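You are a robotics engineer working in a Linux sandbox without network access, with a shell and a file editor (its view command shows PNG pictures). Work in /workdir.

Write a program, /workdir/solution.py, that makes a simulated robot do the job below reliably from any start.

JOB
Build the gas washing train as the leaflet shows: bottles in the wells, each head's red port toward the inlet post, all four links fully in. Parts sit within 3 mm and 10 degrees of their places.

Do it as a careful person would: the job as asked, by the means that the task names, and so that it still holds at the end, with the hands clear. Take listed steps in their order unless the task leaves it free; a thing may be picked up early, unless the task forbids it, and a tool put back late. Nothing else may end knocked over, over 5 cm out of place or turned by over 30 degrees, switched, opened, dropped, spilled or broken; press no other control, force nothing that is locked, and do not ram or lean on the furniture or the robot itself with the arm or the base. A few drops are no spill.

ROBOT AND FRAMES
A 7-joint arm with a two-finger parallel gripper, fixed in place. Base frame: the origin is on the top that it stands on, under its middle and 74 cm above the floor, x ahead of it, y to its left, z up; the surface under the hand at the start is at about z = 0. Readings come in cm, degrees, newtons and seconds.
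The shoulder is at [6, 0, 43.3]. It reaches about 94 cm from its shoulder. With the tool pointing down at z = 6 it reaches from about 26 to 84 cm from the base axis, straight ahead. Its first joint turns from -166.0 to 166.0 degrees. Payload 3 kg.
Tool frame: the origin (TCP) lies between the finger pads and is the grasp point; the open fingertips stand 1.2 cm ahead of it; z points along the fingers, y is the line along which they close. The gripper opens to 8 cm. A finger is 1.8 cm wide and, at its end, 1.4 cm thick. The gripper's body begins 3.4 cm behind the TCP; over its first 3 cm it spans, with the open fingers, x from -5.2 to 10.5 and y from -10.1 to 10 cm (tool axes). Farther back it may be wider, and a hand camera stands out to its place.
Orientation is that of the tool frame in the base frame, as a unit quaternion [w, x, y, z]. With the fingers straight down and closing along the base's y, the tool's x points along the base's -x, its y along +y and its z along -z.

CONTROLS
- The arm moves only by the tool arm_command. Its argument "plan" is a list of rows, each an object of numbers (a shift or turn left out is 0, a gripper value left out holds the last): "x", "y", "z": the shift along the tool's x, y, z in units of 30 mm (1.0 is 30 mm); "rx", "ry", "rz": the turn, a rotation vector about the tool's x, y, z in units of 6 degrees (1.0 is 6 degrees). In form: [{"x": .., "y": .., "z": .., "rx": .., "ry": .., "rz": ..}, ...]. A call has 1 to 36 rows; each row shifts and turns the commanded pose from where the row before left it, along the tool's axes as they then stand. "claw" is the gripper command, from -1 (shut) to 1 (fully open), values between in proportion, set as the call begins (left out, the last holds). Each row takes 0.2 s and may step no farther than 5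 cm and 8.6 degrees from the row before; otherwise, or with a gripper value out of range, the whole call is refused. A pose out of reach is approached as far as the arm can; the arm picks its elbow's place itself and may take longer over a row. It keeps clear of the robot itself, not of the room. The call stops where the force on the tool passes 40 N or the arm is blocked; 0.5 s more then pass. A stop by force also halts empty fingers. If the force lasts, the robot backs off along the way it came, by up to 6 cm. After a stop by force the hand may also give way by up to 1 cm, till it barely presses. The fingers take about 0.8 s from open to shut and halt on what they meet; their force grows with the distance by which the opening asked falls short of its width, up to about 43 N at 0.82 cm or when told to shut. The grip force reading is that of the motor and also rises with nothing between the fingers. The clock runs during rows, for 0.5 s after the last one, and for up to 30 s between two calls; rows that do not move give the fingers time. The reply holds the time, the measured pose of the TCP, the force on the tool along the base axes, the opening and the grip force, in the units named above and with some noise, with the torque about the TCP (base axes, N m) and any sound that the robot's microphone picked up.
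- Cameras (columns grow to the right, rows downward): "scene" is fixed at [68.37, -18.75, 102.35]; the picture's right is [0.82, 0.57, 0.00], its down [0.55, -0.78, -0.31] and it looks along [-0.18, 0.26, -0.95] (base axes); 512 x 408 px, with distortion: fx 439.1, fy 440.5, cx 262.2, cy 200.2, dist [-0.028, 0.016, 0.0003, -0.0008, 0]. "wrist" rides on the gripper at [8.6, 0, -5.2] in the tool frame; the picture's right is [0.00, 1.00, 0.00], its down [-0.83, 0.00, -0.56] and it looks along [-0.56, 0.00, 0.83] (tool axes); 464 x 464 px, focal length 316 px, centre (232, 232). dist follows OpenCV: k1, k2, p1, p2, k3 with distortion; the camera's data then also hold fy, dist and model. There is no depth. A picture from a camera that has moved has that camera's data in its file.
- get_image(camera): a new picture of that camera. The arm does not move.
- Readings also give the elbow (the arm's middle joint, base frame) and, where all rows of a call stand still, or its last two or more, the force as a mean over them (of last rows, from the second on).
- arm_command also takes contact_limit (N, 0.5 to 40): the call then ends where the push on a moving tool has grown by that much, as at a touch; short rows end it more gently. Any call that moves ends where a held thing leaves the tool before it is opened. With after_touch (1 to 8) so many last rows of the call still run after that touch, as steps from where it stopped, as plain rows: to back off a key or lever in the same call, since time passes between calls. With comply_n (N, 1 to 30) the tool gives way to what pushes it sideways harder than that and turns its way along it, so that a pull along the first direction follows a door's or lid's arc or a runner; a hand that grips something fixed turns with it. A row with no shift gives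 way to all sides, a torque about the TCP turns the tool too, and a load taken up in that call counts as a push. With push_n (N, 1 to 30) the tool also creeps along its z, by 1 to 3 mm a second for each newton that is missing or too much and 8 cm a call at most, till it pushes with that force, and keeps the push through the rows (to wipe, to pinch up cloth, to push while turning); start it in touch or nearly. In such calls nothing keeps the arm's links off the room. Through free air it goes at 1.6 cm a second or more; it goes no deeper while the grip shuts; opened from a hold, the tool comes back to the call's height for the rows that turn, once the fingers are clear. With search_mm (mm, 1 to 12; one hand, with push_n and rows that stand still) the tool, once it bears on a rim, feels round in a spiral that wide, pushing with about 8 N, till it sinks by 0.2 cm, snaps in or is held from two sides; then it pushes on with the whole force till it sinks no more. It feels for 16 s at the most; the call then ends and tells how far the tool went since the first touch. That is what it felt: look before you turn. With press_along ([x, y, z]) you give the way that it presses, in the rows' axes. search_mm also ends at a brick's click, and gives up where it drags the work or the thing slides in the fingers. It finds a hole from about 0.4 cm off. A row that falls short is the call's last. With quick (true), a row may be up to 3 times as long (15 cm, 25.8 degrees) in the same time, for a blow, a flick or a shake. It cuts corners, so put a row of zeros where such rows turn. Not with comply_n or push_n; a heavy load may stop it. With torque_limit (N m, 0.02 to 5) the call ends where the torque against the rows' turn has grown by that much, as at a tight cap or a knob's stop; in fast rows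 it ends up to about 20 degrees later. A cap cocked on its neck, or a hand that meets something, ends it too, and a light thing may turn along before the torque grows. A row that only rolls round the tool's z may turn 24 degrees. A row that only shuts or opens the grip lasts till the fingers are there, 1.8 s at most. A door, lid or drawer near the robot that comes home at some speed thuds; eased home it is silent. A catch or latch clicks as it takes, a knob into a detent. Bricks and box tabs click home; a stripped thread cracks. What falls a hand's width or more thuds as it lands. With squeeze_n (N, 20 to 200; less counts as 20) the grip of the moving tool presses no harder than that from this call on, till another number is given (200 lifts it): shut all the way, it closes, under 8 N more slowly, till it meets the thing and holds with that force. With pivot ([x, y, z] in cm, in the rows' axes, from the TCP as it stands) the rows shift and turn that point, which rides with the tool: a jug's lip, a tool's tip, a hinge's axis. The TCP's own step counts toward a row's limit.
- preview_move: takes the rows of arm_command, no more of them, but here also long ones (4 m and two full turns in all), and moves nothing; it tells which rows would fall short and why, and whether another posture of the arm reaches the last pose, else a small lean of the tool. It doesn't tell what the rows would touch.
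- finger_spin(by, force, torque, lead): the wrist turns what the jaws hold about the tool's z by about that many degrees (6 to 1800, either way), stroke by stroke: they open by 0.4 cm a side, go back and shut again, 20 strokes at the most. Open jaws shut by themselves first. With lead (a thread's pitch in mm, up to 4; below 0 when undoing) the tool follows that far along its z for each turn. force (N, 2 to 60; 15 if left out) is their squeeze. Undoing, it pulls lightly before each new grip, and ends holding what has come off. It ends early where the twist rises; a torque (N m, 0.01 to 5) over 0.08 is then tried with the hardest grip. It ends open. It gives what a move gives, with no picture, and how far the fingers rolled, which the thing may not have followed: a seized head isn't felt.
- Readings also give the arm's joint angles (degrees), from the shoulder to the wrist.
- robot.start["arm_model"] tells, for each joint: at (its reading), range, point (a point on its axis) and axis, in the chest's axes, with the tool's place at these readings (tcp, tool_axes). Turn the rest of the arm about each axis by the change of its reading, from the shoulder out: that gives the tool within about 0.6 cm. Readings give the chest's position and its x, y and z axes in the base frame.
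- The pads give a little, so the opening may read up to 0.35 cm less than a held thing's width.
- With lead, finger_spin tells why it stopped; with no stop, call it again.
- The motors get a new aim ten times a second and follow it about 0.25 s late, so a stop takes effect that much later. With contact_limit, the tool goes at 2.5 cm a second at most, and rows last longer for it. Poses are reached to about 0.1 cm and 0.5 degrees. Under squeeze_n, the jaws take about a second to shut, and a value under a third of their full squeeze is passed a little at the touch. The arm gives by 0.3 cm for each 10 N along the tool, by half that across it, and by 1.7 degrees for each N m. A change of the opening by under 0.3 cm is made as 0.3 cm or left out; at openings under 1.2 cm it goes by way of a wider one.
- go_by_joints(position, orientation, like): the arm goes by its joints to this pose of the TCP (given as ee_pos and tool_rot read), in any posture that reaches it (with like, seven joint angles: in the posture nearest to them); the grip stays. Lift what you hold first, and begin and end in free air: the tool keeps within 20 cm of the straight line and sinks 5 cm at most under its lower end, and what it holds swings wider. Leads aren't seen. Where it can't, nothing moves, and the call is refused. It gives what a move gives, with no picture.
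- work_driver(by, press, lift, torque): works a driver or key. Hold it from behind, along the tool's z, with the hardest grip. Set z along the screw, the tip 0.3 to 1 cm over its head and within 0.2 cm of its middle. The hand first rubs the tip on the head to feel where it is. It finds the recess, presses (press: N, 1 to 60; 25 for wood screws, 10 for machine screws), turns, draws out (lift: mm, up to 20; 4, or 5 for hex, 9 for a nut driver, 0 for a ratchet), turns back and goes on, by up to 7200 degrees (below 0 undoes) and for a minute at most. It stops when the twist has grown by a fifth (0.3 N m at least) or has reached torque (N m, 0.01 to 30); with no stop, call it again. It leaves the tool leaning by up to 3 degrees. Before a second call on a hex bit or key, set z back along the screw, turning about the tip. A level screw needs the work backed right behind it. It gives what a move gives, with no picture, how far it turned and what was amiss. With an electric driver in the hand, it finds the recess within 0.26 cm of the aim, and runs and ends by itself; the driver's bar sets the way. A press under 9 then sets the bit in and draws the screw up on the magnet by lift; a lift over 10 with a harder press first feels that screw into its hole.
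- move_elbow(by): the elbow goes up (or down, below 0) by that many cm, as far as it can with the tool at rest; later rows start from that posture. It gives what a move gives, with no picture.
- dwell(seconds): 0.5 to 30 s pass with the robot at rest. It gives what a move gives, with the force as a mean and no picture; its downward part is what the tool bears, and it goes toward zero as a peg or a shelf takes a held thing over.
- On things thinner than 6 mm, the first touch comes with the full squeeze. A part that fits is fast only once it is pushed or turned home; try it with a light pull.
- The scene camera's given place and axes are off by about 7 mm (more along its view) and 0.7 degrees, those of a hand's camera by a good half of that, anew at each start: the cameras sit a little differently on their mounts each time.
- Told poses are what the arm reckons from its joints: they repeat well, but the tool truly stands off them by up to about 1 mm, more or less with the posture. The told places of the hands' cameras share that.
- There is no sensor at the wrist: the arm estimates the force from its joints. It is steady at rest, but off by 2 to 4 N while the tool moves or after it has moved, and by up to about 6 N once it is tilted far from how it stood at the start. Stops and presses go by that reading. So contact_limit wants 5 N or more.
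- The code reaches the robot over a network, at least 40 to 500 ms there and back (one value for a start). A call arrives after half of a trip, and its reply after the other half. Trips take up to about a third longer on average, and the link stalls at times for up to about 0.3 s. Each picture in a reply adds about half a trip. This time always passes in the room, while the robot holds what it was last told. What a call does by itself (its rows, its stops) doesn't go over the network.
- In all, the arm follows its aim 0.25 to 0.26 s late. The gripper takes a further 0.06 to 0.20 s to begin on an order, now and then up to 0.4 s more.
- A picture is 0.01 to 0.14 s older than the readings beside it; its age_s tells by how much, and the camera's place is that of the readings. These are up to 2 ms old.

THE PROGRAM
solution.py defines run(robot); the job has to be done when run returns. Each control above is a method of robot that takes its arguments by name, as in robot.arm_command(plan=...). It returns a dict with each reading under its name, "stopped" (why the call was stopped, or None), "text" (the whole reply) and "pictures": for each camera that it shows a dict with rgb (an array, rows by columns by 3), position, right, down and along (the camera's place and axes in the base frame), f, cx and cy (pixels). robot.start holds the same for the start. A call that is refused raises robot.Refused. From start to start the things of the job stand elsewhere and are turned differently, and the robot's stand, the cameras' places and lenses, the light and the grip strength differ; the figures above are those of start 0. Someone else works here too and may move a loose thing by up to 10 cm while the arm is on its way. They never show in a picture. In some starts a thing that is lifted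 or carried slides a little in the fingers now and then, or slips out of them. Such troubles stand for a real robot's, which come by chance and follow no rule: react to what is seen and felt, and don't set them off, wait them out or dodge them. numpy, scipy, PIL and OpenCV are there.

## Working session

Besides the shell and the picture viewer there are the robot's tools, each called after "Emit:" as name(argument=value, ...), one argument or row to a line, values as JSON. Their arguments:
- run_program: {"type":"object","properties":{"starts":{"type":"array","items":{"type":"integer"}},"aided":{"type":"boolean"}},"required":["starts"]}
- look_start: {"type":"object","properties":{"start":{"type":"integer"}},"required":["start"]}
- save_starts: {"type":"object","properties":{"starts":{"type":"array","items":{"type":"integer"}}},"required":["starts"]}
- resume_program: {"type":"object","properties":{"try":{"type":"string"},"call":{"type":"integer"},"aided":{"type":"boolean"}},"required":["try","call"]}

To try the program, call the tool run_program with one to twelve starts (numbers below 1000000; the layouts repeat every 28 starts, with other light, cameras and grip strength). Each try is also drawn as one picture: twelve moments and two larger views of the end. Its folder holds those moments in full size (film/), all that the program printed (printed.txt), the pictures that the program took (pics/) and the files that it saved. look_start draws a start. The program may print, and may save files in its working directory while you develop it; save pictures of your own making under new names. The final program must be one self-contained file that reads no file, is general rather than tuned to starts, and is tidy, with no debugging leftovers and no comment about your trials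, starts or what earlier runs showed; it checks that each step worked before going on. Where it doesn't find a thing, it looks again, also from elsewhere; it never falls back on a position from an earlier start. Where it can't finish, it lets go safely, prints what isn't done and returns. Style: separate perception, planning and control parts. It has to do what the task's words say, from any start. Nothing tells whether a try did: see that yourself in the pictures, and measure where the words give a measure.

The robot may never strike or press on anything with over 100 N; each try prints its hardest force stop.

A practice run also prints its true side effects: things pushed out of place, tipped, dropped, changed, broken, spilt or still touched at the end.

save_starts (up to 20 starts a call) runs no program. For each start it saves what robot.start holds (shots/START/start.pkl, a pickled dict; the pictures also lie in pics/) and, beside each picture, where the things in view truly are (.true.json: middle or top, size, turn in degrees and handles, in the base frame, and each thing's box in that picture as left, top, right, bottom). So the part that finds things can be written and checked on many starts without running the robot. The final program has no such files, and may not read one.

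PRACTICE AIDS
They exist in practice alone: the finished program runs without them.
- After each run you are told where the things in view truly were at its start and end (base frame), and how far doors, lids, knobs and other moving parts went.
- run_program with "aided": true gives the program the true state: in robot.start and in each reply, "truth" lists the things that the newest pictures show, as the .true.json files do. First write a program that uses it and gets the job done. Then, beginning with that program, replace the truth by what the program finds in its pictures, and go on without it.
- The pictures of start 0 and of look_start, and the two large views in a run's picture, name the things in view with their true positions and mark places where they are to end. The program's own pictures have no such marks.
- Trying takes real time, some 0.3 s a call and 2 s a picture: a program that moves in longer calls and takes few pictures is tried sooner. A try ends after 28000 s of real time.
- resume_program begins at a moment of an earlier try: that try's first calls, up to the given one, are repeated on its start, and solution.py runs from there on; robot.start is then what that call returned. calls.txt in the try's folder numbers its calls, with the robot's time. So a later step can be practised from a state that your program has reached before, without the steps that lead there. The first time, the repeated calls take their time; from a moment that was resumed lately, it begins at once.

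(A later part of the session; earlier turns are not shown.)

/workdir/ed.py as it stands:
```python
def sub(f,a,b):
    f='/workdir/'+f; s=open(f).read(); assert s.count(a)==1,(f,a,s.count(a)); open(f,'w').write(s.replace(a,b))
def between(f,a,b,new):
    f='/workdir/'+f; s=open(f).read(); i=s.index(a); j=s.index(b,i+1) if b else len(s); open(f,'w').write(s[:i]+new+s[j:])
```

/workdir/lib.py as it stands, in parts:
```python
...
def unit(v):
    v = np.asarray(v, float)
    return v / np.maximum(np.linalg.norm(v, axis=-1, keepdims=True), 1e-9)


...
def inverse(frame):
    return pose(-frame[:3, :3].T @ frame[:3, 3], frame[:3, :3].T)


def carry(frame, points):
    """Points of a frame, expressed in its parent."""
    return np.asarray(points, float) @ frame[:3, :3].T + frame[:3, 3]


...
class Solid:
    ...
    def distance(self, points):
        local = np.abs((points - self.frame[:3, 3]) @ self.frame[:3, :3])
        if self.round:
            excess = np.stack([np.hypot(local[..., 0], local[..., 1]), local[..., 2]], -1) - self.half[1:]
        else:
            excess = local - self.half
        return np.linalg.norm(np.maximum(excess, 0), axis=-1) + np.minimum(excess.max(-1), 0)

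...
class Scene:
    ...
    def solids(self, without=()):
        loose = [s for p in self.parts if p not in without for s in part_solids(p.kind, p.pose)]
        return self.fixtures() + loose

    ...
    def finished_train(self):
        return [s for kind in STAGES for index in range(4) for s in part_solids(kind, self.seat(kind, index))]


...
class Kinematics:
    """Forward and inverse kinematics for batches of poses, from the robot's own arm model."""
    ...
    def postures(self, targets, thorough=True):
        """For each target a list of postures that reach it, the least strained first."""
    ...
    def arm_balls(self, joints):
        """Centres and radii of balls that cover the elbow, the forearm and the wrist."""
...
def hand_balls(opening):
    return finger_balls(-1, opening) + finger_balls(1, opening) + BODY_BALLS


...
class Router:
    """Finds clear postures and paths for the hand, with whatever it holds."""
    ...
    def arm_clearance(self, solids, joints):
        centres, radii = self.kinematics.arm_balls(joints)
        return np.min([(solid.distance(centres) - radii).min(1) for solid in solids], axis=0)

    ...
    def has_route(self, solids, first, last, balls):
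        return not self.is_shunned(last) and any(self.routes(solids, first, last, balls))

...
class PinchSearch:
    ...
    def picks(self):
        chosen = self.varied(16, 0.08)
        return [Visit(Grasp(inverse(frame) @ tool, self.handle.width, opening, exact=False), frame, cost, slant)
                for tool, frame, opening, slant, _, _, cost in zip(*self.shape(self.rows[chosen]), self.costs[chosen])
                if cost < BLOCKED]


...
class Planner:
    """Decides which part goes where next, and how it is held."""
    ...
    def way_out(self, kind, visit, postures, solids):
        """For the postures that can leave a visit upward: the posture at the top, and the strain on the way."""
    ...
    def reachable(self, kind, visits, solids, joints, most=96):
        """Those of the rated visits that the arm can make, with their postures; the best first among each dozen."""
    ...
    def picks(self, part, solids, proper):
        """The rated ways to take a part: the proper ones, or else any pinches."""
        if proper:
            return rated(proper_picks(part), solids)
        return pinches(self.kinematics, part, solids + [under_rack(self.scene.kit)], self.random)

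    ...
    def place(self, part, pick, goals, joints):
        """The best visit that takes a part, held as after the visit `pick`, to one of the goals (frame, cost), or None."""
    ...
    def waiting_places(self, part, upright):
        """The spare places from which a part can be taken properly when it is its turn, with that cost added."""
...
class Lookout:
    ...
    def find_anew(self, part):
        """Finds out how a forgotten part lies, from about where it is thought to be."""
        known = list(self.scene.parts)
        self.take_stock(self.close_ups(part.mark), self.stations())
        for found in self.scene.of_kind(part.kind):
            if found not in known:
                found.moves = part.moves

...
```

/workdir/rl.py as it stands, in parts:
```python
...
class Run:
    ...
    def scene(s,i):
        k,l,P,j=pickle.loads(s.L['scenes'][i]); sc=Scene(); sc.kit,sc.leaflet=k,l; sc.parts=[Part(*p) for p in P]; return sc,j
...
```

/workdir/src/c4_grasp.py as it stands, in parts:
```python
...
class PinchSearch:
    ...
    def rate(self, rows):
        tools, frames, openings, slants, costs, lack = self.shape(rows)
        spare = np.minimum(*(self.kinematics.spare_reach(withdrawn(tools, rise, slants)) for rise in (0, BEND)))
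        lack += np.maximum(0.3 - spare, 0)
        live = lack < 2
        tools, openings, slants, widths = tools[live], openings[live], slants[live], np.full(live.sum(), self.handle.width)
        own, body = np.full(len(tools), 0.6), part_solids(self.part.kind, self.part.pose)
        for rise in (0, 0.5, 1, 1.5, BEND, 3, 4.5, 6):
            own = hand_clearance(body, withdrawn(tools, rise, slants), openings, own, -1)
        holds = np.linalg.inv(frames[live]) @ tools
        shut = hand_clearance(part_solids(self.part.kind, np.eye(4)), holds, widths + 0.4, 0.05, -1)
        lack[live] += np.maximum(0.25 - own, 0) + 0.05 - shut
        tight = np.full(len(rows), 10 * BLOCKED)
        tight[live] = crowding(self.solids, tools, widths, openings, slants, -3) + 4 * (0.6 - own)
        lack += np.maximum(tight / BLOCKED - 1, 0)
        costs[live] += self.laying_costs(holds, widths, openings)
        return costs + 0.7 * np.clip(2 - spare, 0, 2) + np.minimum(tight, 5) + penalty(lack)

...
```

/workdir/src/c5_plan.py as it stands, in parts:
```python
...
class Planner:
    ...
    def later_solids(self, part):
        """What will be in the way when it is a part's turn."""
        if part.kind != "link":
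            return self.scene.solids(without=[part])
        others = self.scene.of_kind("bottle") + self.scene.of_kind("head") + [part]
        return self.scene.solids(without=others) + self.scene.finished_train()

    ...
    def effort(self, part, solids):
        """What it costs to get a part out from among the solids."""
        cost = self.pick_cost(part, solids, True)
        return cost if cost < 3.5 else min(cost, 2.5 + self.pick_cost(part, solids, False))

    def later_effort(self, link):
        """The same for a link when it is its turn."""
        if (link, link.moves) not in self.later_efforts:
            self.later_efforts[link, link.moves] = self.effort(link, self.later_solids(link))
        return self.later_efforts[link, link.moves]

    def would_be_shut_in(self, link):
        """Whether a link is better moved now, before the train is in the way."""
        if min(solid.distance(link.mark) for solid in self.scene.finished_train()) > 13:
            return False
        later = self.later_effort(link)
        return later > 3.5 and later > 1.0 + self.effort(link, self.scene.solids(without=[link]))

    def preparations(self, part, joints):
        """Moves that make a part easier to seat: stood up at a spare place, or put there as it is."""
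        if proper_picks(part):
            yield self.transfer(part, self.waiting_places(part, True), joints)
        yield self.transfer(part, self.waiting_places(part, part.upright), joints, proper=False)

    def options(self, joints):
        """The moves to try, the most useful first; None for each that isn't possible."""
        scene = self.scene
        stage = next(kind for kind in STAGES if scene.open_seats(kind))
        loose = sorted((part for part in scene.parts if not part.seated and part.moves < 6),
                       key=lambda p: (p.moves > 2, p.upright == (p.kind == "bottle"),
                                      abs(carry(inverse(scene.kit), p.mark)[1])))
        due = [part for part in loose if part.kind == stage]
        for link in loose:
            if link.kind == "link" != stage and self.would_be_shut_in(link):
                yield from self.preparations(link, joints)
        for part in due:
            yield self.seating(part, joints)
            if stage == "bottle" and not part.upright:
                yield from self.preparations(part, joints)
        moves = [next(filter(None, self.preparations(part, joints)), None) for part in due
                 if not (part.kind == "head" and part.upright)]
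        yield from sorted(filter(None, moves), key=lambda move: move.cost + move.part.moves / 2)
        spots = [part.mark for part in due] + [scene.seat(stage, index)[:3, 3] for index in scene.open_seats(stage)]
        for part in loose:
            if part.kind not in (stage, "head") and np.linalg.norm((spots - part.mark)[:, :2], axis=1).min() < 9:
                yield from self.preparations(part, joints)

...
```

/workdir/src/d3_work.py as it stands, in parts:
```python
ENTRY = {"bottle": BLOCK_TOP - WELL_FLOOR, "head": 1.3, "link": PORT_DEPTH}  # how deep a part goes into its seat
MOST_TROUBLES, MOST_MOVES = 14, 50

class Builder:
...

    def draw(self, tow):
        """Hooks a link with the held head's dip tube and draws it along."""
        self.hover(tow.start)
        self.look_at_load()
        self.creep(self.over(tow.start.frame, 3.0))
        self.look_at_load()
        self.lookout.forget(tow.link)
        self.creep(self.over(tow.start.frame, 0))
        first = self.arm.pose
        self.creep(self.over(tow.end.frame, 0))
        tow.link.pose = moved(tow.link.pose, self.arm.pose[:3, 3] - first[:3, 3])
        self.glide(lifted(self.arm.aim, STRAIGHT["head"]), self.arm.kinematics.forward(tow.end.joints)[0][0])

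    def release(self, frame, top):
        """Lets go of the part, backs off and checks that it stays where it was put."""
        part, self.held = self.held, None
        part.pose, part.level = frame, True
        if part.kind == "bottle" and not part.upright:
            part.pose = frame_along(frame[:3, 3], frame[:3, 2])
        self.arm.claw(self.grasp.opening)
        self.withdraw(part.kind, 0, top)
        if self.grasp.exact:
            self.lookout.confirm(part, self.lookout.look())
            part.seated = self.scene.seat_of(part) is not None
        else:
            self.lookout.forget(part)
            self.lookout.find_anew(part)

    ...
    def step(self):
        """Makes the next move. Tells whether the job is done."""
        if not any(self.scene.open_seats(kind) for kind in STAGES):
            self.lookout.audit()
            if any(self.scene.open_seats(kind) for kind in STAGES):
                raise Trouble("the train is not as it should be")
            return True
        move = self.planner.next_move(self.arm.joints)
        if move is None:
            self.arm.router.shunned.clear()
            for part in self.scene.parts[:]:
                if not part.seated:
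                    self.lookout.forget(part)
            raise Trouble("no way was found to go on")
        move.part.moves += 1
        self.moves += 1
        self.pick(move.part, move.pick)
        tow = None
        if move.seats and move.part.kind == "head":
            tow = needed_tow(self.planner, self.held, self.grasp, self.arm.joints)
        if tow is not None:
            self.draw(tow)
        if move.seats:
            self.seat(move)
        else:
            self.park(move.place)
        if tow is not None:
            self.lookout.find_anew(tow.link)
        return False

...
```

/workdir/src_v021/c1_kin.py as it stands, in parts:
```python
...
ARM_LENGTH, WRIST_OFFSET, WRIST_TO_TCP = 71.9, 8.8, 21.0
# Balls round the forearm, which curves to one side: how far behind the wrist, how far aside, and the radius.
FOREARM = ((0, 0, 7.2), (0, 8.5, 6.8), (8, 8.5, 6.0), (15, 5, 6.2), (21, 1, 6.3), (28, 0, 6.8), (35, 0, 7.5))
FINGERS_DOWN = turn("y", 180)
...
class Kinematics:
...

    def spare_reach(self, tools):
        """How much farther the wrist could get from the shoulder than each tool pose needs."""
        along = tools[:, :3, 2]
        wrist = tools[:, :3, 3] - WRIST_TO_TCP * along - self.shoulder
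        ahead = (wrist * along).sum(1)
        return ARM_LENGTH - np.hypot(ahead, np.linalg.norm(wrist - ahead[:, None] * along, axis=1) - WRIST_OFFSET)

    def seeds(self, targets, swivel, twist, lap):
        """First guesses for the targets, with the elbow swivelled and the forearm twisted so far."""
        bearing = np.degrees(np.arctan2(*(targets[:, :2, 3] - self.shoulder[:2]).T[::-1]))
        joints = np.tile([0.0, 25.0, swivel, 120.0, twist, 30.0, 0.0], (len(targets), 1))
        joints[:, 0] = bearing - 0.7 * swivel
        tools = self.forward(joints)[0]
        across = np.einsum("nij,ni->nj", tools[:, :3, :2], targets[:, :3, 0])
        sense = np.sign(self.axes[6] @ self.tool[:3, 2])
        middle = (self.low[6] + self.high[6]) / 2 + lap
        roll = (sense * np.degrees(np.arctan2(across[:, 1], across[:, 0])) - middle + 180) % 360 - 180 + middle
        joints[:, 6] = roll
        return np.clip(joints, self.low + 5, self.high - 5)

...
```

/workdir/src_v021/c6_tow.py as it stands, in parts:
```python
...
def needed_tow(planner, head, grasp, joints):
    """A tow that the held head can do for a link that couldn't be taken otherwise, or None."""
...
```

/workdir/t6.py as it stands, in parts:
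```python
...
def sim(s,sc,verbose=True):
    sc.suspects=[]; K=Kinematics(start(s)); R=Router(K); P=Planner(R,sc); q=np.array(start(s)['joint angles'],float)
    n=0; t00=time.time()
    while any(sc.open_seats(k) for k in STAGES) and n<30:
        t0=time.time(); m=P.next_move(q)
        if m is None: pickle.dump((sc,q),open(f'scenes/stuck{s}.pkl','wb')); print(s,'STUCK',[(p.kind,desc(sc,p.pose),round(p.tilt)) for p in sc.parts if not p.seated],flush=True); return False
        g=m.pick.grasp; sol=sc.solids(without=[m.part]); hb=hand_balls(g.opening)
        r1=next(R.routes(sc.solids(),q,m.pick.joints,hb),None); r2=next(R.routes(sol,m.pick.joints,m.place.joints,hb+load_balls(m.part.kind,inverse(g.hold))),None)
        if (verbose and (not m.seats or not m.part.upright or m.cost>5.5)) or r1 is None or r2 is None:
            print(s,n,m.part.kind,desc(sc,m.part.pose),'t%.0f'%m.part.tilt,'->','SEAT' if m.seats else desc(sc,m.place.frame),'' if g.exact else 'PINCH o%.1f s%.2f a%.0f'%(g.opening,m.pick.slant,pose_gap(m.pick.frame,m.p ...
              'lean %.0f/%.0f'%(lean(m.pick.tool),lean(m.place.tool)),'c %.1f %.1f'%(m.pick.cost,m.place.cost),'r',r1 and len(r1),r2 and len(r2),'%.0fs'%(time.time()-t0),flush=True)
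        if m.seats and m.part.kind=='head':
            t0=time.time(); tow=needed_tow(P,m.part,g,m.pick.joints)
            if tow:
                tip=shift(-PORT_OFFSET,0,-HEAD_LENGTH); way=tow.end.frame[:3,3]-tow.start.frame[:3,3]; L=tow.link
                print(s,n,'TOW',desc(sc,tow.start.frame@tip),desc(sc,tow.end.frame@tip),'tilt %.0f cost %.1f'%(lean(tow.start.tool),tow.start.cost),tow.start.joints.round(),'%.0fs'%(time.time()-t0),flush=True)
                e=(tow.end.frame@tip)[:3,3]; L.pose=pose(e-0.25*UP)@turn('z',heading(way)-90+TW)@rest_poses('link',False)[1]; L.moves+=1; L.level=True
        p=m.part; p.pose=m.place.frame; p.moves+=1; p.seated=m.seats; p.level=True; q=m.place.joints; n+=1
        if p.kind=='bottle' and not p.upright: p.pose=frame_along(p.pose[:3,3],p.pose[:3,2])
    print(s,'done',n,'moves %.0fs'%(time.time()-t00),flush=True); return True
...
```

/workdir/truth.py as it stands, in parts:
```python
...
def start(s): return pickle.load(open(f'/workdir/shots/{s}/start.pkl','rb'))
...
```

```bash
cd /workdir; export OMP_NUM_THREADS=1; (python3 t6.py 1 > /tmp/a1.txt 2>&1 &); python3 t6.py 13; sleep 20; cat /tmp/a1.txt
```

```text
13 10 link (17.5,-9.0,1.0) t0 -> (-18.0,-14.5,1.0) PINCH o3.0 s0.00 a3 w1.3 lean 43/43 c 2.5 2.5 r 2 2 35s
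13 STUCK [('link', '(31.5,7.5,1.6)', 90)]
1 0 link (-8.4,-7.8,1.0) t0 -> (12.0,9.0,1.0)  w1.3 lean 0/0 c 2.4 1.7 r 1 2 14s
1 1 link (0.1,-8.6,1.0) t0 -> (6.0,-7.5,1.0)  w1.3 lean 0/0 c 0.2 2.7 r 1 2 13s
1 3 bottle (-32.1,6.3,1.6) t90 -> (-26.6,-3.8,2.6) PINCH o6.9 s0.00 a1 w3.2 lean 38/38 c 1.7 2.7 r 2 1 6s
1 4 bottle (-26.6,-3.8,2.6) t90 -> SEAT  w3.2 lean 48/42 c 1.5 0.9 r 2 3 1s
1 5 bottle (-0.8,11.4,1.7) t81 -> (-23.7,-7.3,2.6) PINCH o4.9 s0.00 a2 w3.2 lean 1/8 c 1.0 2.2 r 1 2 6s
1 6 bottle (-23.7,-7.3,2.6) t90 -> SEAT  w3.2 lean 48/42 c 2.7 2.8 r 2 2 1s
1 STUCK [('link', '(32.4,-1.4,1.0)', 93)]
```

```bash
cd /workdir; cat > t33.py <<'EOF'
from truth import *
import sys,time
s=int(sys.argv[1]); sc,q=pickle.load(open(f'scenes/stuck{s}.pkl','rb')); sc.suspects=[]
K=Kinematics(start(s)); R=Router(K); P=Planner(R,sc); p=[p for p in sc.parts if not p.seated][0]
sol=sc.solids(without=[p]); t0=time.time()
V=P.picks(p,sol,False); print(len(V),'%.0fs'%(time.time()-t0))
for v in V[:6]:
    t=inverse(sc.kit)@v.tool
    po=K.postures([v.tool])[0]
    print('c%.1f w%.1f sl %.2f'%(v.cost,v.grasp.width,v.slant),t[:3,3],t[:3,2],'post',len(po),'armcl',[R.arm_clearance(sol,x).round(1) for x in po],'out',len(P.way_out(p.kind,v,po,sol)) if po else None)
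W=P.waiting_places(p,False); print('places',len(W))
for v in list(P.reachable(p.kind,V,sol,q))[:3]:
    print(v.cost,v.joints.round(),R.has_route(sol,q,v.joints,hand_balls(v.grasp.opening)),P.place(p,v,W,v.joints) is not None)
EOF
export OMP_NUM_THREADS=1; (python3 t33.py 1 > /tmp/a1.txt 2>&1 &); python3 t33.py 13; sleep 5; cat /tmp/a1.txt
```

```text
7 25s
c9.0 w0.6 sl 1.50 [32.66  5.78  2.63] [ 0.41  0.03 -0.91] post 1 armcl [array([-0.4])] out 0
c9.9 w0.6 sl 1.32 [32.6   5.78  2.1 ] [ 0.39 -0.01 -0.92] post 1 armcl [array([-0.2])] out 0
c10.6 w0.6 sl 1.08 [32.73  5.76  1.99] [ 0.36  0.07 -0.93] post 1 armcl [array([0.])] out 0
c12.2 w0.6 sl 1.35 [32.62  5.81  2.2 ] [ 0.36  0.24 -0.9 ] post 1 armcl [array([-0.8])] out 0
c12.8 w0.6 sl 1.37 [32.68  5.51  2.46] [ 0.4   0.12 -0.91] post 1 armcl [array([-1.])] out 0
c13.2 w0.6 sl 1.50 [32.68  5.41  2.51] [ 0.37  0.25 -0.89] post 1 armcl [array([-0.9])] out 0
places 50
4 16s
c7.2 w1.8 sl 0.67 [33.63  0.73  2.03] [ 0.42 -0.01 -0.91] post 1 armcl [array([-0.8])] out 0
c8.6 w1.8 sl 0.66 [33.76  0.75  2.01] [ 0.44  0.05 -0.9 ] post 1 armcl [array([-1.2])] out 0
c9.6 w1.8 sl 0.66 [33.69  0.01  2.33] [ 0.43 -0.12 -0.9 ] post 1 armcl [array([-0.5])] out 0
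c10.0 w1.8 sl 0.86 [32.86  0.9   1.7 ] [ 0.36  0.   -0.93] post 1 armcl [array([-0.3])] out 0
places 58
```

```bash
cd /workdir; cat >> t33.py <<'EOF'
for v in V[:3]:
    x=K.postures([v.tool])[0][0]; c,r=K.arm_balls(x); print(x.round())
    for so in sol:
        d=(so.distance(c)-r)[0]
        if d.min()<1.5: print('  ',carry(inverse(sc.kit),so.frame[:3,3]).round(1),so.half.round(1),'ball',d.argmin(),carry(inverse(sc.kit),c[0,d.argmin()]).round(1),'%.1f'%d.min())
EOF
export OMP_NUM_THREADS=1; (python3 t33.py 1 > /tmp/a1.txt 2>&1 &); python3 t33.py 13|tail -n +9; sleep 5; tail -n +7 /tmp/a1.txt
```

```text
[  11.   85.   -2.   48.   -3.   23. -172.]
   [11.2  0.  11.8] [1.7 1.7 1. ] ball 2 [16.4  3.1 18. ] -0.4
   [11.2  0.  10.2] [1.3 1.3 0.6] ball 2 [16.4  3.1 18. ] 1.4
   [10.3  0.  13.4] [0.3 0.3 1.8] ball 2 [16.4  3.1 18. ] -0.1
   [ 8.4  0.  15.2] [1.9 0.3 0.3] ball 2 [16.4  3.1 18. ] -0.0
   [ 8.4  0.  15.2] [1.1 0.6 0.9] ball 2 [16.4  3.1 18. ] 0.4
   [11.2  0.   6.5] [1.6 1.6 4.3] ball 2 [16.4  3.1 18. ] 1.2
[  12.   87.   -3.   44.   -4.   27. -164.]
   [11.2  0.  11.8] [1.7 1.7 1. ] ball 2 [16.7  3.5 17.9] -0.2
   [10.3  0.  13.4] [0.3 0.3 1.8] ball 2 [16.7  3.5 17.9] 0.3
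   [ 8.4  0.  15.2] [1.9 0.3 0.3] ball 2 [16.7  3.5 17.9] 0.4
   [ 8.4  0.  15.2] [1.1 0.6 0.9] ball 2 [16.7  3.5 17.9] 0.8
   [11.2  0.   6.5] [1.6 1.6 4.3] ball 2 [16.7  3.5 17.9] 1.4
[  10.   88.    0.   41.    0.   29. -181.]
   [11.2  0.  11.8] [1.7 1.7 1. ] ball 2 [17.2  2.9 18. ] 0.0
   [10.3  0.  13.4] [0.3 0.3 1.8] ball 2 [17.2  2.9 18. ] 0.6
   [ 8.4  0.  15.2] [1.9 0.3 0.3] ball 2 [17.2  2.9 18. ] 0.6
   [ 8.4  0.  15.2] [1.1 0.6 0.9] ball 2 [17.2  2.9 18. ] 1.1
[  12.   92.   -4.   35.   -4.   29. -162.]
   [11.2  0.  11.8] [1.7 1.7 1. ] ball 2 [17.3 -1.5 17.3] -0.8
   [11.2  0.  10.2] [1.3 1.3 0.6] ball 2 [17.3 -1.5 17.3] 1.0
   [10.3  0.  13.4] [0.3 0.3 1.8] ball 2 [17.3 -1.5 17.3] -0.0
   [ 8.4  0.  15.2] [1.9 0.3 0.3] ball 2 [17.3 -1.5 17.3] 0.1
   [ 8.4  0.  15.2] [1.1 0.6 0.9] ball 2 [17.3 -1.5 17.3] 0.8
   [11.2  0.   6.5] [1.6 1.6 4.3] ball 2 [17.3 -1.5 17.3] 0.8
[  11.   91.   -2.   38.   -1.   25. -173.]
   [23.5 -3.   9. ] [ 2.3 12.2  0.3] ball 2 [17.  -2.  16.8] 1.3
   [11.2  0.  11.8] [1.7 1.7 1. ] ball 2 [17.  -2.  16.8] -1.2
   [11.2  0.  10.2] [1.3 1.3 0.6] ball 2 [17.  -2.  16.8] 0.5
   [10.3  0.  13.4] [0.3 0.3 1.8] ball 2 [17.  -2.  16.8] -0.3
   [ 8.4  0.  15.2] [1.9 0.3 0.3] ball 2 [17.  -2.  16.8] -0.1
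   [ 8.4  0.  15.2] [1.1 0.6 0.9] ball 2 [17.  -2.  16.8] 0.5
   [11.2  0.   6.5] [1.6 1.6 4.3] ball 2 [17.  -2.  16.8] 0.3
[  14.   92.   -9.   35.   -9.   31. -159.]
   [11.2  0.  11.8] [1.7 1.7 1. ] ball 3 [14.7  6.6 15.5] -0.5
   [11.2  0.  10.2] [1.3 1.3 0.6] ball 3 [14.7  6.6 15.5] 0.9
   [10.3  0.  13.4] [0.3 0.3 1.8] ball 2 [17.4 -1.1 17.8] 0.2
   [ 8.4  0.  15.2] [1.9 0.3 0.3] ball 2 [17.4 -1.1 17.8] 0.3
   [ 8.4  0.  15.2] [1.1 0.6 0.9] ball 4 [ 8.3  5.7 20.2] 0.5
   [11.2  0.   6.5] [1.6 1.6 4.3] ball 3 [14.7  6.6 15.5] 0.7
```

```bash
cd /workdir; mkdir -p old; mv src/c6_tow.py old/; python3 - <<'EOF'
from ed import *
sub('src/c1_kin.py',"FOREARM = ((0, 0, 7.2), (0, 8.5, 6.8), (8, 8.5, 6.0),","FOREARM = ((0, 0, 6.2), (0, 4, 5.8), (0, 8.2, 6.4), (8, 8.5, 6.0),")
f='src/c5_plan.py'
between(f,'    def later_effort','    def preparations','''    def would_be_shut_in(self, link, stage):
        """Whether a link is better moved now, before more of the train is in the way."""
        if stage != "link" and min(solid.distance(link.mark) for solid in self.scene.finished_train()) > 13:
            return False
        if (link, link.moves) not in self.later_efforts:
            self.later_efforts[link, link.moves] = self.effort(link, self.later_solids(link))
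        later = self.later_efforts[link, link.moves]
        return later > 3.5 and later > 1.0 + self.effort(link, self.scene.solids(without=[link]))

''')
sub(f,'''if link.kind == "link" != stage and self.would_be_shut_in(link):''','''if link.kind == "link" and not (link in due and link.upright) and self.would_be_shut_in(link, stage):''')
f='src/d3_work.py'
between(f,'    def draw(self','    def release','')
sub(f,'''        tow = None
        if move.seats and move.part.kind == "head":
            tow = needed_tow(self.planner, self.held, self.grasp, self.arm.joints)
        if tow is not None:
            self.draw(tow)
''','')
sub(f,'''        if tow is not None:
            self.lookout.find_anew(tow.link)
''','')
sub(f,"MOST_TROUBLES, MOST_MOVES = 14, 50","MOST_TROUBLES, MOST_MOVES = 25, 50")
between('t6.py',"        if m.seats and m.part.kind=='head':","        p=m.part;","")
EOF
cat build.py; grep -n "tow\|draw" dev.py; python3 build.py dev.py; export OMP_NUM_THREADS=1; (python3 t6.py 1 > /tmp/a1.txt 2>&1 &); python3 t6.py 13; sleep 20; cat /tmp/a1.txt
```

```text
import glob,sys
files=sorted(glob.glob('/workdir/src/*.py'))
src=''.join(open(f).read() for f in files)
open('/workdir/lib.py','w').write(src)
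extra=''.join('\n'+open(f).read() for f in sys.argv[1:])
open('/workdir/solution.py','w').write(src.rstrip('\n')+'\n'+extra)
64:_wrap(None,'needed_tow',after=lambda t,*a:t and _log('TOW',_d(t.link.pose),_d(t.start.frame@shift(-PORT_OFFSET,0,-HEAD_LENGTH)),'->',_d(t.end.frame@shift(-PORT_OFFSET,0,-HEAD_LENGTH)),'cost %.1f'%t.start.cost))
13 8 link (31.5,7.5,1.6) t90 -> (-22.6,-9.0,2.3) PINCH o4.2 s1.33 a43 w0.6 lean 20/20 c 11.2 5.1 r 1 2 70s
13 11 link (-22.6,-9.0,2.3) t90 -> (-18.0,6.0,1.0)  w4.4 lean 52/38 c 1.2 2.5 r 2 3 19s
13 13 link (17.5,-9.0,1.0) t0 -> (-18.0,-14.5,1.0) PINCH o3.6 s0.00 a0 w0.6 lean 28/28 c 2.7 2.3 r 1 2 17s
13 done 15 moves 220s
1 0 link (-8.4,-7.8,1.0) t0 -> (12.0,9.0,1.0)  w1.3 lean 0/0 c 2.4 1.7 r 1 2 14s
1 1 link (0.1,-8.6,1.0) t0 -> (6.0,-7.5,1.0)  w1.3 lean 0/0 c 0.2 2.7 r 1 2 15s
1 3 bottle (-32.1,6.3,1.6) t90 -> (-26.6,-3.8,2.6) PINCH o6.9 s0.00 a1 w3.2 lean 38/38 c 1.7 2.6 r 2 2 7s
1 4 bottle (-26.6,-3.8,2.6) t90 -> SEAT  w3.2 lean 48/42 c 1.5 0.9 r 2 3 2s
1 5 bottle (-0.8,11.4,1.7) t81 -> (-23.7,-7.3,2.6) PINCH o4.9 s0.00 a2 w3.2 lean 1/8 c 1.0 2.2 r 1 2 7s
1 6 bottle (-23.7,-7.3,2.6) t90 -> SEAT  w3.2 lean 48/42 c 2.7 2.8 r 2 2 2s
1 STUCK [('link', '(32.4,-1.4,1.0)', 93)]
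```

```bash
cd /workdir; sed -i '/needed_tow/d' dev.py; python3 - <<'EOF'
from ed import *
between('src/c1_kin.py','    def spare_reach','    def seeds','''    def wrists(self, tools):
        """For each tool pose, the place of the wrist that is nearest to the shoulder."""
        along = tools[:, :3, 2]
        back = self.shoulder - tools[:, :3, 3]
        sideways = unit(back - (back * along).sum(1, keepdims=True) * along)
        return tools[:, :3, 3] - WRIST_TO_TCP * along + WRIST_OFFSET * sideways

    def spare_reach(self, tools):
        """How much farther the wrist could get from the shoulder than each tool pose needs."""
        return ARM_LENGTH - np.linalg.norm(self.wrists(tools) - self.shoulder, axis=1)

''')
sub('src/c4_grasp.py',"""        lack += np.maximum(0.3 - spare, 0)
""","""        wrists = self.kinematics.wrists(tools)
        wrist_room = np.min([solid.distance(wrists) for solid in self.solids], axis=0) - FOREARM[0][2]
        lack += np.maximum(0.3 - spare, 0) + np.maximum(0.55 - wrist_room, 0)
""")
EOF
python3 build.py dev.py; export OMP_NUM_THREADS=1; python3 t33.py 1
```

```text
3 20s
c7.7 w1.8 sl 1.11 [32.63  0.94  1.98] [ 0.38 -0.   -0.93] post 1 armcl [array([0.2])] out 0
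c9.9 w1.8 sl 1.03 [32.51  2.21  1.85] [ 0.36  0.05 -0.93] post 1 armcl [array([0.4])] out 0
c11.4 w1.8 sl 1.10 [33.13 -0.09  2.52] [ 0.42 -0.11 -0.9 ] post 1 armcl [array([-0.3])] out 0
places 58
[  12.   88.   -3.   43.   -4.   28. -165.]
   [11.2  0.  11.8] [1.7 1.7 1. ] ball 3 [16.   2.5 17.6] 0.2
   [10.3  0.  13.4] [0.3 0.3 1.8] ball 3 [16.   2.5 17.6] 0.6
   [ 8.4  0.  15.2] [1.9 0.3 0.3] ball 3 [16.   2.5 17.6] 0.7
   [ 8.4  0.  15.2] [1.1 0.6 0.9] ball 3 [16.   2.5 17.6] 1.2
[  12.   89.   -1.   40.   -1.   30. -166.]
   [11.2  0.  11.8] [1.7 1.7 1. ] ball 2 [17.  -0.7 17.9] 0.4
   [10.3  0.  13.4] [0.3 0.3 1.8] ball 2 [17.  -0.7 17.9] 0.8
   [ 8.4  0.  15.2] [1.9 0.3 0.3] ball 2 [17.  -0.7 17.9] 1.0
[  14.   88.   -8.   43.  -10.   28. -161.]
   [11.2  0.  11.8] [1.7 1.7 1. ] ball 4 [14.4  6.1 16. ] -0.3
   [11.2  0.  10.2] [1.3 1.3 0.6] ball 4 [14.4  6.1 16. ] 1.2
   [10.3  0.  13.4] [0.3 0.3 1.8] ball 3 [15.8  2.3 17.2] 0.1
   [ 8.4  0.  15.2] [1.9 0.3 0.3] ball 3 [15.8  2.3 17.2] 0.2
   [ 8.4  0.  15.2] [1.1 0.6 0.9] ball 3 [15.8  2.3 17.2] 0.8
   [11.2  0.   6.5] [1.6 1.6 4.3] ball 4 [14.4  6.1 16. ] 1.0
```

```bash
cd /workdir; python3 - <<'EOF'
from ed import *
sub('src/c1_kin.py',"FOREARM = ((0, 0, 6.2), (0, 4, 5.8), (0, 8.2, 6.4), (8, 8.5, 6.0),","FOREARM = ((0, 0, 5.9), (0, 4, 5.3), (0, 8.2, 6.2), (8, 8.5, 6.0),")
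EOF
python3 build.py dev.py; export OMP_NUM_THREADS=1;  (python3 t6.py 1 > /tmp/a1.txt 2>&1 &); python3 t6.py 2 17; sleep 20; cat /tmp/a1.txt; cat dev.py
```

```text
2 0 link (6.8,-7.3,1.0) t0 -> (12.0,9.0,1.0)  w1.3 lean 0/0 c 0.8 1.4 r 1 2 16s
2 1 link (-2.4,-8.2,1.0) t0 -> (-18.0,9.0,1.0)  w1.3 lean 15/15 c 1.8 1.9 r 1 3 16s
2 13 link (30.9,-11.2,1.6) t90 -> (-22.7,-9.0,1.6) PINCH o7.9 s0.00 a10 w1.8 lean 11/11 c 6.0 2.6 r 1 2 40s
2 14 link (-22.7,-9.0,1.6) t90 -> (-18.0,-14.5,1.0)  w4.4 lean 50/40 c 1.1 3.3 r 3 3 5s
2 done 16 moves 179s
17 0 link (-5.6,-6.7,1.0) t0 -> (-18.0,9.0,1.0)  w1.3 lean 0/0 c 1.7 0.5 r 1 3 14s
17 1 link (2.2,-8.1,1.0) t0 -> (12.0,9.0,1.0)  w1.3 lean 15/15 c 1.2 1.6 r 2 3 13s
17 2 bottle (-31.2,4.7,1.6) t90 -> (-27.5,10.3,2.6) PINCH o6.6 s0.00 a0 w3.2 lean 2/2 c 1.6 3.2 r 2 2 5s
17 3 bottle (-27.5,10.3,2.6) t90 -> (-19.4,-6.7,2.6) PINCH o5.5 s0.00 a1 w3.2 lean 11/11 c 1.4 4.5 r 1 2 33s
17 4 bottle (-19.4,-6.7,2.6) t90 -> SEAT  w3.2 lean 32/58 c 1.5 1.2 r 2 3 1s
17 14 link (-14.8,-17.6,1.6) t90 -> (-22.7,-9.0,1.6) PINCH o4.0 s0.00 a1 w1.8 lean 2/2 c 1.4 1.5 r 2 3 102s
17 15 link (-22.7,-9.0,1.6) t90 -> (-18.0,-7.5,1.0)  w4.4 lean 50/40 c 1.0 1.5 r 2 3 74s
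Still running in the background as job /tmp/bash_jobs.1000/eeeabdfcf805 (pid 7683).
```

```bash
cd /workdir; tail -n +14 /tmp/bash_jobs.1000/eeeabdfcf805/stdout; cat /tmp/a1.txt
```

```text
17 18 link (-24.5,-0.3,1.6) t90 -> (-21.5,6.0,1.0)  w4.4 lean 50/40 c 0.8 1.4 r 2 3 3s
17 done 20 moves 504s
1 0 link (-8.4,-7.8,1.0) t0 -> (12.0,9.0,1.0)  w1.3 lean 0/0 c 2.4 1.7 r 1 2 16s
1 1 link (0.1,-8.6,1.0) t0 -> (6.0,-7.5,1.0)  w1.3 lean 0/0 c 0.2 2.7 r 1 2 16s
1 3 bottle (-32.1,6.3,1.6) t90 -> (-26.6,-3.8,2.6) PINCH o6.9 s0.00 a1 w3.2 lean 38/38 c 1.7 2.6 r 2 2 7s
1 4 bottle (-26.6,-3.8,2.6) t90 -> SEAT  w3.2 lean 48/42 c 1.5 0.9 r 2 3 2s
1 5 bottle (-0.8,11.4,1.7) t81 -> (-23.7,-7.3,2.6) PINCH o4.9 s0.00 a2 w3.2 lean 1/8 c 1.0 2.2 r 1 2 6s
1 6 bottle (-23.7,-7.3,2.6) t90 -> SEAT  w3.2 lean 48/42 c 2.7 2.8 r 2 2 2s
1 15 link (32.4,-1.4,1.0) t93 -> (-25.6,-9.0,1.6) PINCH o4.2 s0.95 a10 w1.8 lean 24/40 c 7.1 2.8 r 1 3 36s
1 16 link (-25.6,-9.0,1.6) t90 -> (-18.0,6.0,1.0)  w4.4 lean 50/40 c 0.9 2.1 r 2 3 3s
1 done 18 moves 170s

# ---- development logging
import pickle as _pk, time as _tm, traceback as _tb
np.set_printoptions(precision=2,suppress=True,linewidth=200)
_L={'views':[],'events':[],'scenes':[]}; _out=open('dev.txt','w'); _B={}
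def _log(*a): print('%6.1f'%_B.get('t',0),'#%d'%_B.get('n',0),*a,file=_out,flush=True)
def _kit(p): return (inverse(_B['b'].scene.kit)@p) if _B['b'].scene.kit is not None else p
def _d(p): q=_kit(p); return '(%.2f %.2f %.2f t%.1f y%.1f)'%(*q[:3,3],angle_between(q[:3,2],UP),heading(q[:3,0]))
def _wrap(cls,name,before=None,after=None):
    f=getattr(cls,name) if cls else globals()[name]
    def g(*a,**k):
        if before: before(*a,**k)
        r=f(*a,**k)
        if after: after(r,*a,**k)
        return r
    if cls: setattr(cls,name,g)
    else: globals()[name]=g
def _read(r,self,reply):
    _B['t']=reply['time_s']; _B['n']=_B.get('n',-1)+1
    if reply.get('stopped'): _log('  stop:',reply['stopped'][:70],'F',reply['wrist_force'],'w',reply['width'],'at',reply['ee_pos'])
_wrap(Arm,'read',after=_read)
_pic=Arm.picture
def _picture(self,camera):
    r=self.robot.get_image(camera=camera); _B['n']+=1; _B['truth']=r.get('truth'); return r['pictures'][camera]
Arm.picture=_picture
def _view(v,self,picture,position,opening):
    v.index=len(_L['views']); _L['views'].append((dict(picture),np.array(position),opening,_B.get('truth')))
_wrap(HandCamera,'view',after=_view)
_MID={'link':2.25,'bottle':4.3,'head':-4.5}; _NM={'link':'tube link','bottle':'gas washing bottle','head':'bottle head'}
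def _err(kind,frame):
    T=[t for t in (_B.get('truth') or []) if t['name']==_NM[kind]]
    if not T: return ''
    c=carry(frame,[0,0,_MID[kind]]); t=min(T,key=lambda t:np.linalg.norm(c-t['centre']))
    return 'ERR%s tt%s'%(c-t['centre'],t['tilt'])
def _stock(r,self,*a):
    _log('STOCK',len(_L['views']),'views; missing',self.scene.missing())
    for p in self.scene.parts:
        if not p.seated: _log('   ',p.kind,_d(p.pose),'level' if p.level else '')
_wrap(Lookout,'take_stock',after=_stock)
def _next0(self,j): _L['scenes'].append(_pk.dumps((self.scene.kit,self.scene.leaflet,[(p.kind,p.pose,p.level,p.seated,p.moves) for p in self.scene.parts],j))); _B['c']=_tm.process_time()
def _next(m,self,j):
    if m is None: return _log('MOVE none')
    ln=lambda v: angle_between(v.tool[:3,2],-UP); g=m.pick.grasp
    _log('MOVE %d'%(len(_L['scenes'])-1),m.part.kind,_d(m.part.pose),'SEAT' if m.seats else 'PARK',_d(m.place.frame),'%s w%.1f lean %.0f/%.0f cost %.1f %.1f cpu %.0f'%('' if g.exact else 'PINCH',g.width,ln(m.pick),ln(m.place),m.pick.cost,m.place.cost,_tm.process_time()-_B['c']))
_wrap(Planner,'next_move',_next0,_next)
_conf=Lookout.confirm
def _confirm(self,part,view):
    f,sh=fit_part(part.kind,[view],part.pose,self.scene.screens(without=[part]),LEVEL); old=part.mark
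    _L['events'].append(('confirm',view.index,part.kind,part.pose,f))
    _log('  confirm v%d'%view.index,part.kind,'' if in_sight(part,view,self.scene.screens(without=[part])) else 'HIDDEN',sh,'d',Part(part.kind,f).mark-old,_d(f),_err(part.kind,f))
    return _conf(self,part,view)
Lookout.confirm=_confirm
def _held(r,kind,view,frame):
    _L['events'].append(('held',view.index,kind,frame,r))
    if r is None: return _log('  held v%d NONE'%view.index)
    a,b=inverse(view.tool)@frame,inverse(view.tool)@r; m=b@inverse(a)
    _log('  held v%d'%view.index,agreement(kind,[view],r,[]),'d',m[:3,3],'rot',Rotation.from_matrix(m[:3,:3]).as_rotvec(degrees=True),_err(kind,r),'w',_B['b'].arm.width)
_wrap(None,'fit_held',after=_held)
_wrap(Lookout,'find_seat',after=lambda r,self,move,view:_log('  seat at',_d(r)))
_wrap(None,'locate_ring',after=lambda r,views,point,trace:_log('   ring',None if r is None else r-point))
_wrap(Builder,'push_home',after=lambda r,self,goal:_log('  home',r,'off',self.arm.pose[:3,3]-self.over(goal,0)[:3,3],'F',self.arm.force))
_wrap(Arm,'feel_for_hole',after=lambda r,self:_log('  FEEL',self.pose[:3,3]))
_wrap(Lookout,'forget',before=lambda self,p:_log('  forget',p.kind,_d(p.pose)))
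_ti=Trouble.__init__
def _trouble(self,*a): _log('TROUBLE',*a); Exception.__init__(self,*a)
Trouble.__init__=_trouble
_wrap(Builder,'build',before=lambda self:_B.update(b=self))
MOST_TROUBLES=10
_run=run
def run(robot):
    go=robot.go_by_joints
    def go2(**k):
        was=_B['b'].arm.joints.round().astype(int).tolist(); like=np.array(k['like'])
        try: r=go(**k)
        except robot.Refused as e: _log('  REFUSED',was,'->',like.round().astype(int).tolist(),np.array(k['position']),str(e)[:60]); raise
        if np.abs(like-r['joint angles']).max()>6: _log('  POSTURE',like.round().astype(int).tolist(),'got',np.round(r['joint angles']).astype(int).tolist())
        return r
    robot.go_by_joints=go2
    try: _run(robot)
    except Exception: _log(_tb.format_exc()); print(_tb.format_exc()[-600:])
    finally:
        b=_B['b']; _L['error']=b.lookout.camera.error; _L['kit']=b.scene.kit; _L['leaflet']=b.scene.leaflet; _L['mount']=b.lookout.camera.mount
        _L['start']={k:v for k,v in robot.start.items() if k!='pictures'}
        _pk.dump(_L,open('log.pkl','wb')); _log('END cpu %.0f'%_tm.process_time())
1 0 link (-8.4,-7.8,1.0) t0 -> (12.0,9.0,1.0)  w1.3 lean 0/0 c 2.4 1.7 r 1 2 16s
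1 1 link (0.1,-8.6,1.0) t0 -> (6.0,-7.5,1.0)  w1.3 lean 0/0 c 0.2 2.7 r 1 2 16s
1 3 bottle (-32.1,6.3,1.6) t90 -> (-26.6,-3.8,2.6) PINCH o6.9 s0.00 a1 w3.2 lean 38/38 c 1.7 2.6 r 2 2 7s
1 4 bottle (-26.6,-3.8,2.6) t90 -> SEAT  w3.2 lean 48/42 c 1.5 0.9 r 2 3 2s
1 5 bottle (-0.8,11.4,1.7) t81 -> (-23.7,-7.3,2.6) PINCH o4.9 s0.00 a2 w3.2 lean 1/8 c 1.0 2.2 r 1 2 6s
1 6 bottle (-23.7,-7.3,2.6) t90 -> SEAT  w3.2 lean 48/42 c 2.7 2.8 r 2 2 2s
1 15 link (32.4,-1.4,1.0) t93 -> (-25.6,-9.0,1.6) PINCH o4.2 s0.95 a10 w1.8 lean 24/40 c 7.1 2.8 r 1 3 36s
1 16 link (-25.6,-9.0,1.6) t90 -> (-18.0,6.0,1.0)  w4.4 lean 50/40 c 0.9 2.1 r 2 3 3s
1 done 18 moves 170s
```

```bash
cd /workdir; python3 - <<'EOF'
from ed import *
f='src/c5_plan.py'
sub(f,'''link, stage):
        """Whether a link is better moved now, before more of the train is in the way."""
        if stage != "link" and min(''','''link):
        """Whether a link is better moved now, before the train is in the way."""
        if min(''')
sub(f,'''if link.kind == "link" and not (link in due and link.upright) and self.would_be_shut_in(link, stage):''','''if link.kind == "link" != stage and self.would_be_shut_in(link):''')
EOF
python3 build.py dev.py; cat lg.sh
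```

```text
#!/bin/bash
# short log: lg.sh run [from] [count]
grep -E "MOVE|TOW|TROUBLE|left the tool|STOCK|FEEL|NONE|home False|Error|blocked|passe|END" runs/$1/dev.txt | cut -c1-${W:-150} | tail -n +${2:-1} | head -${3:-40}
```

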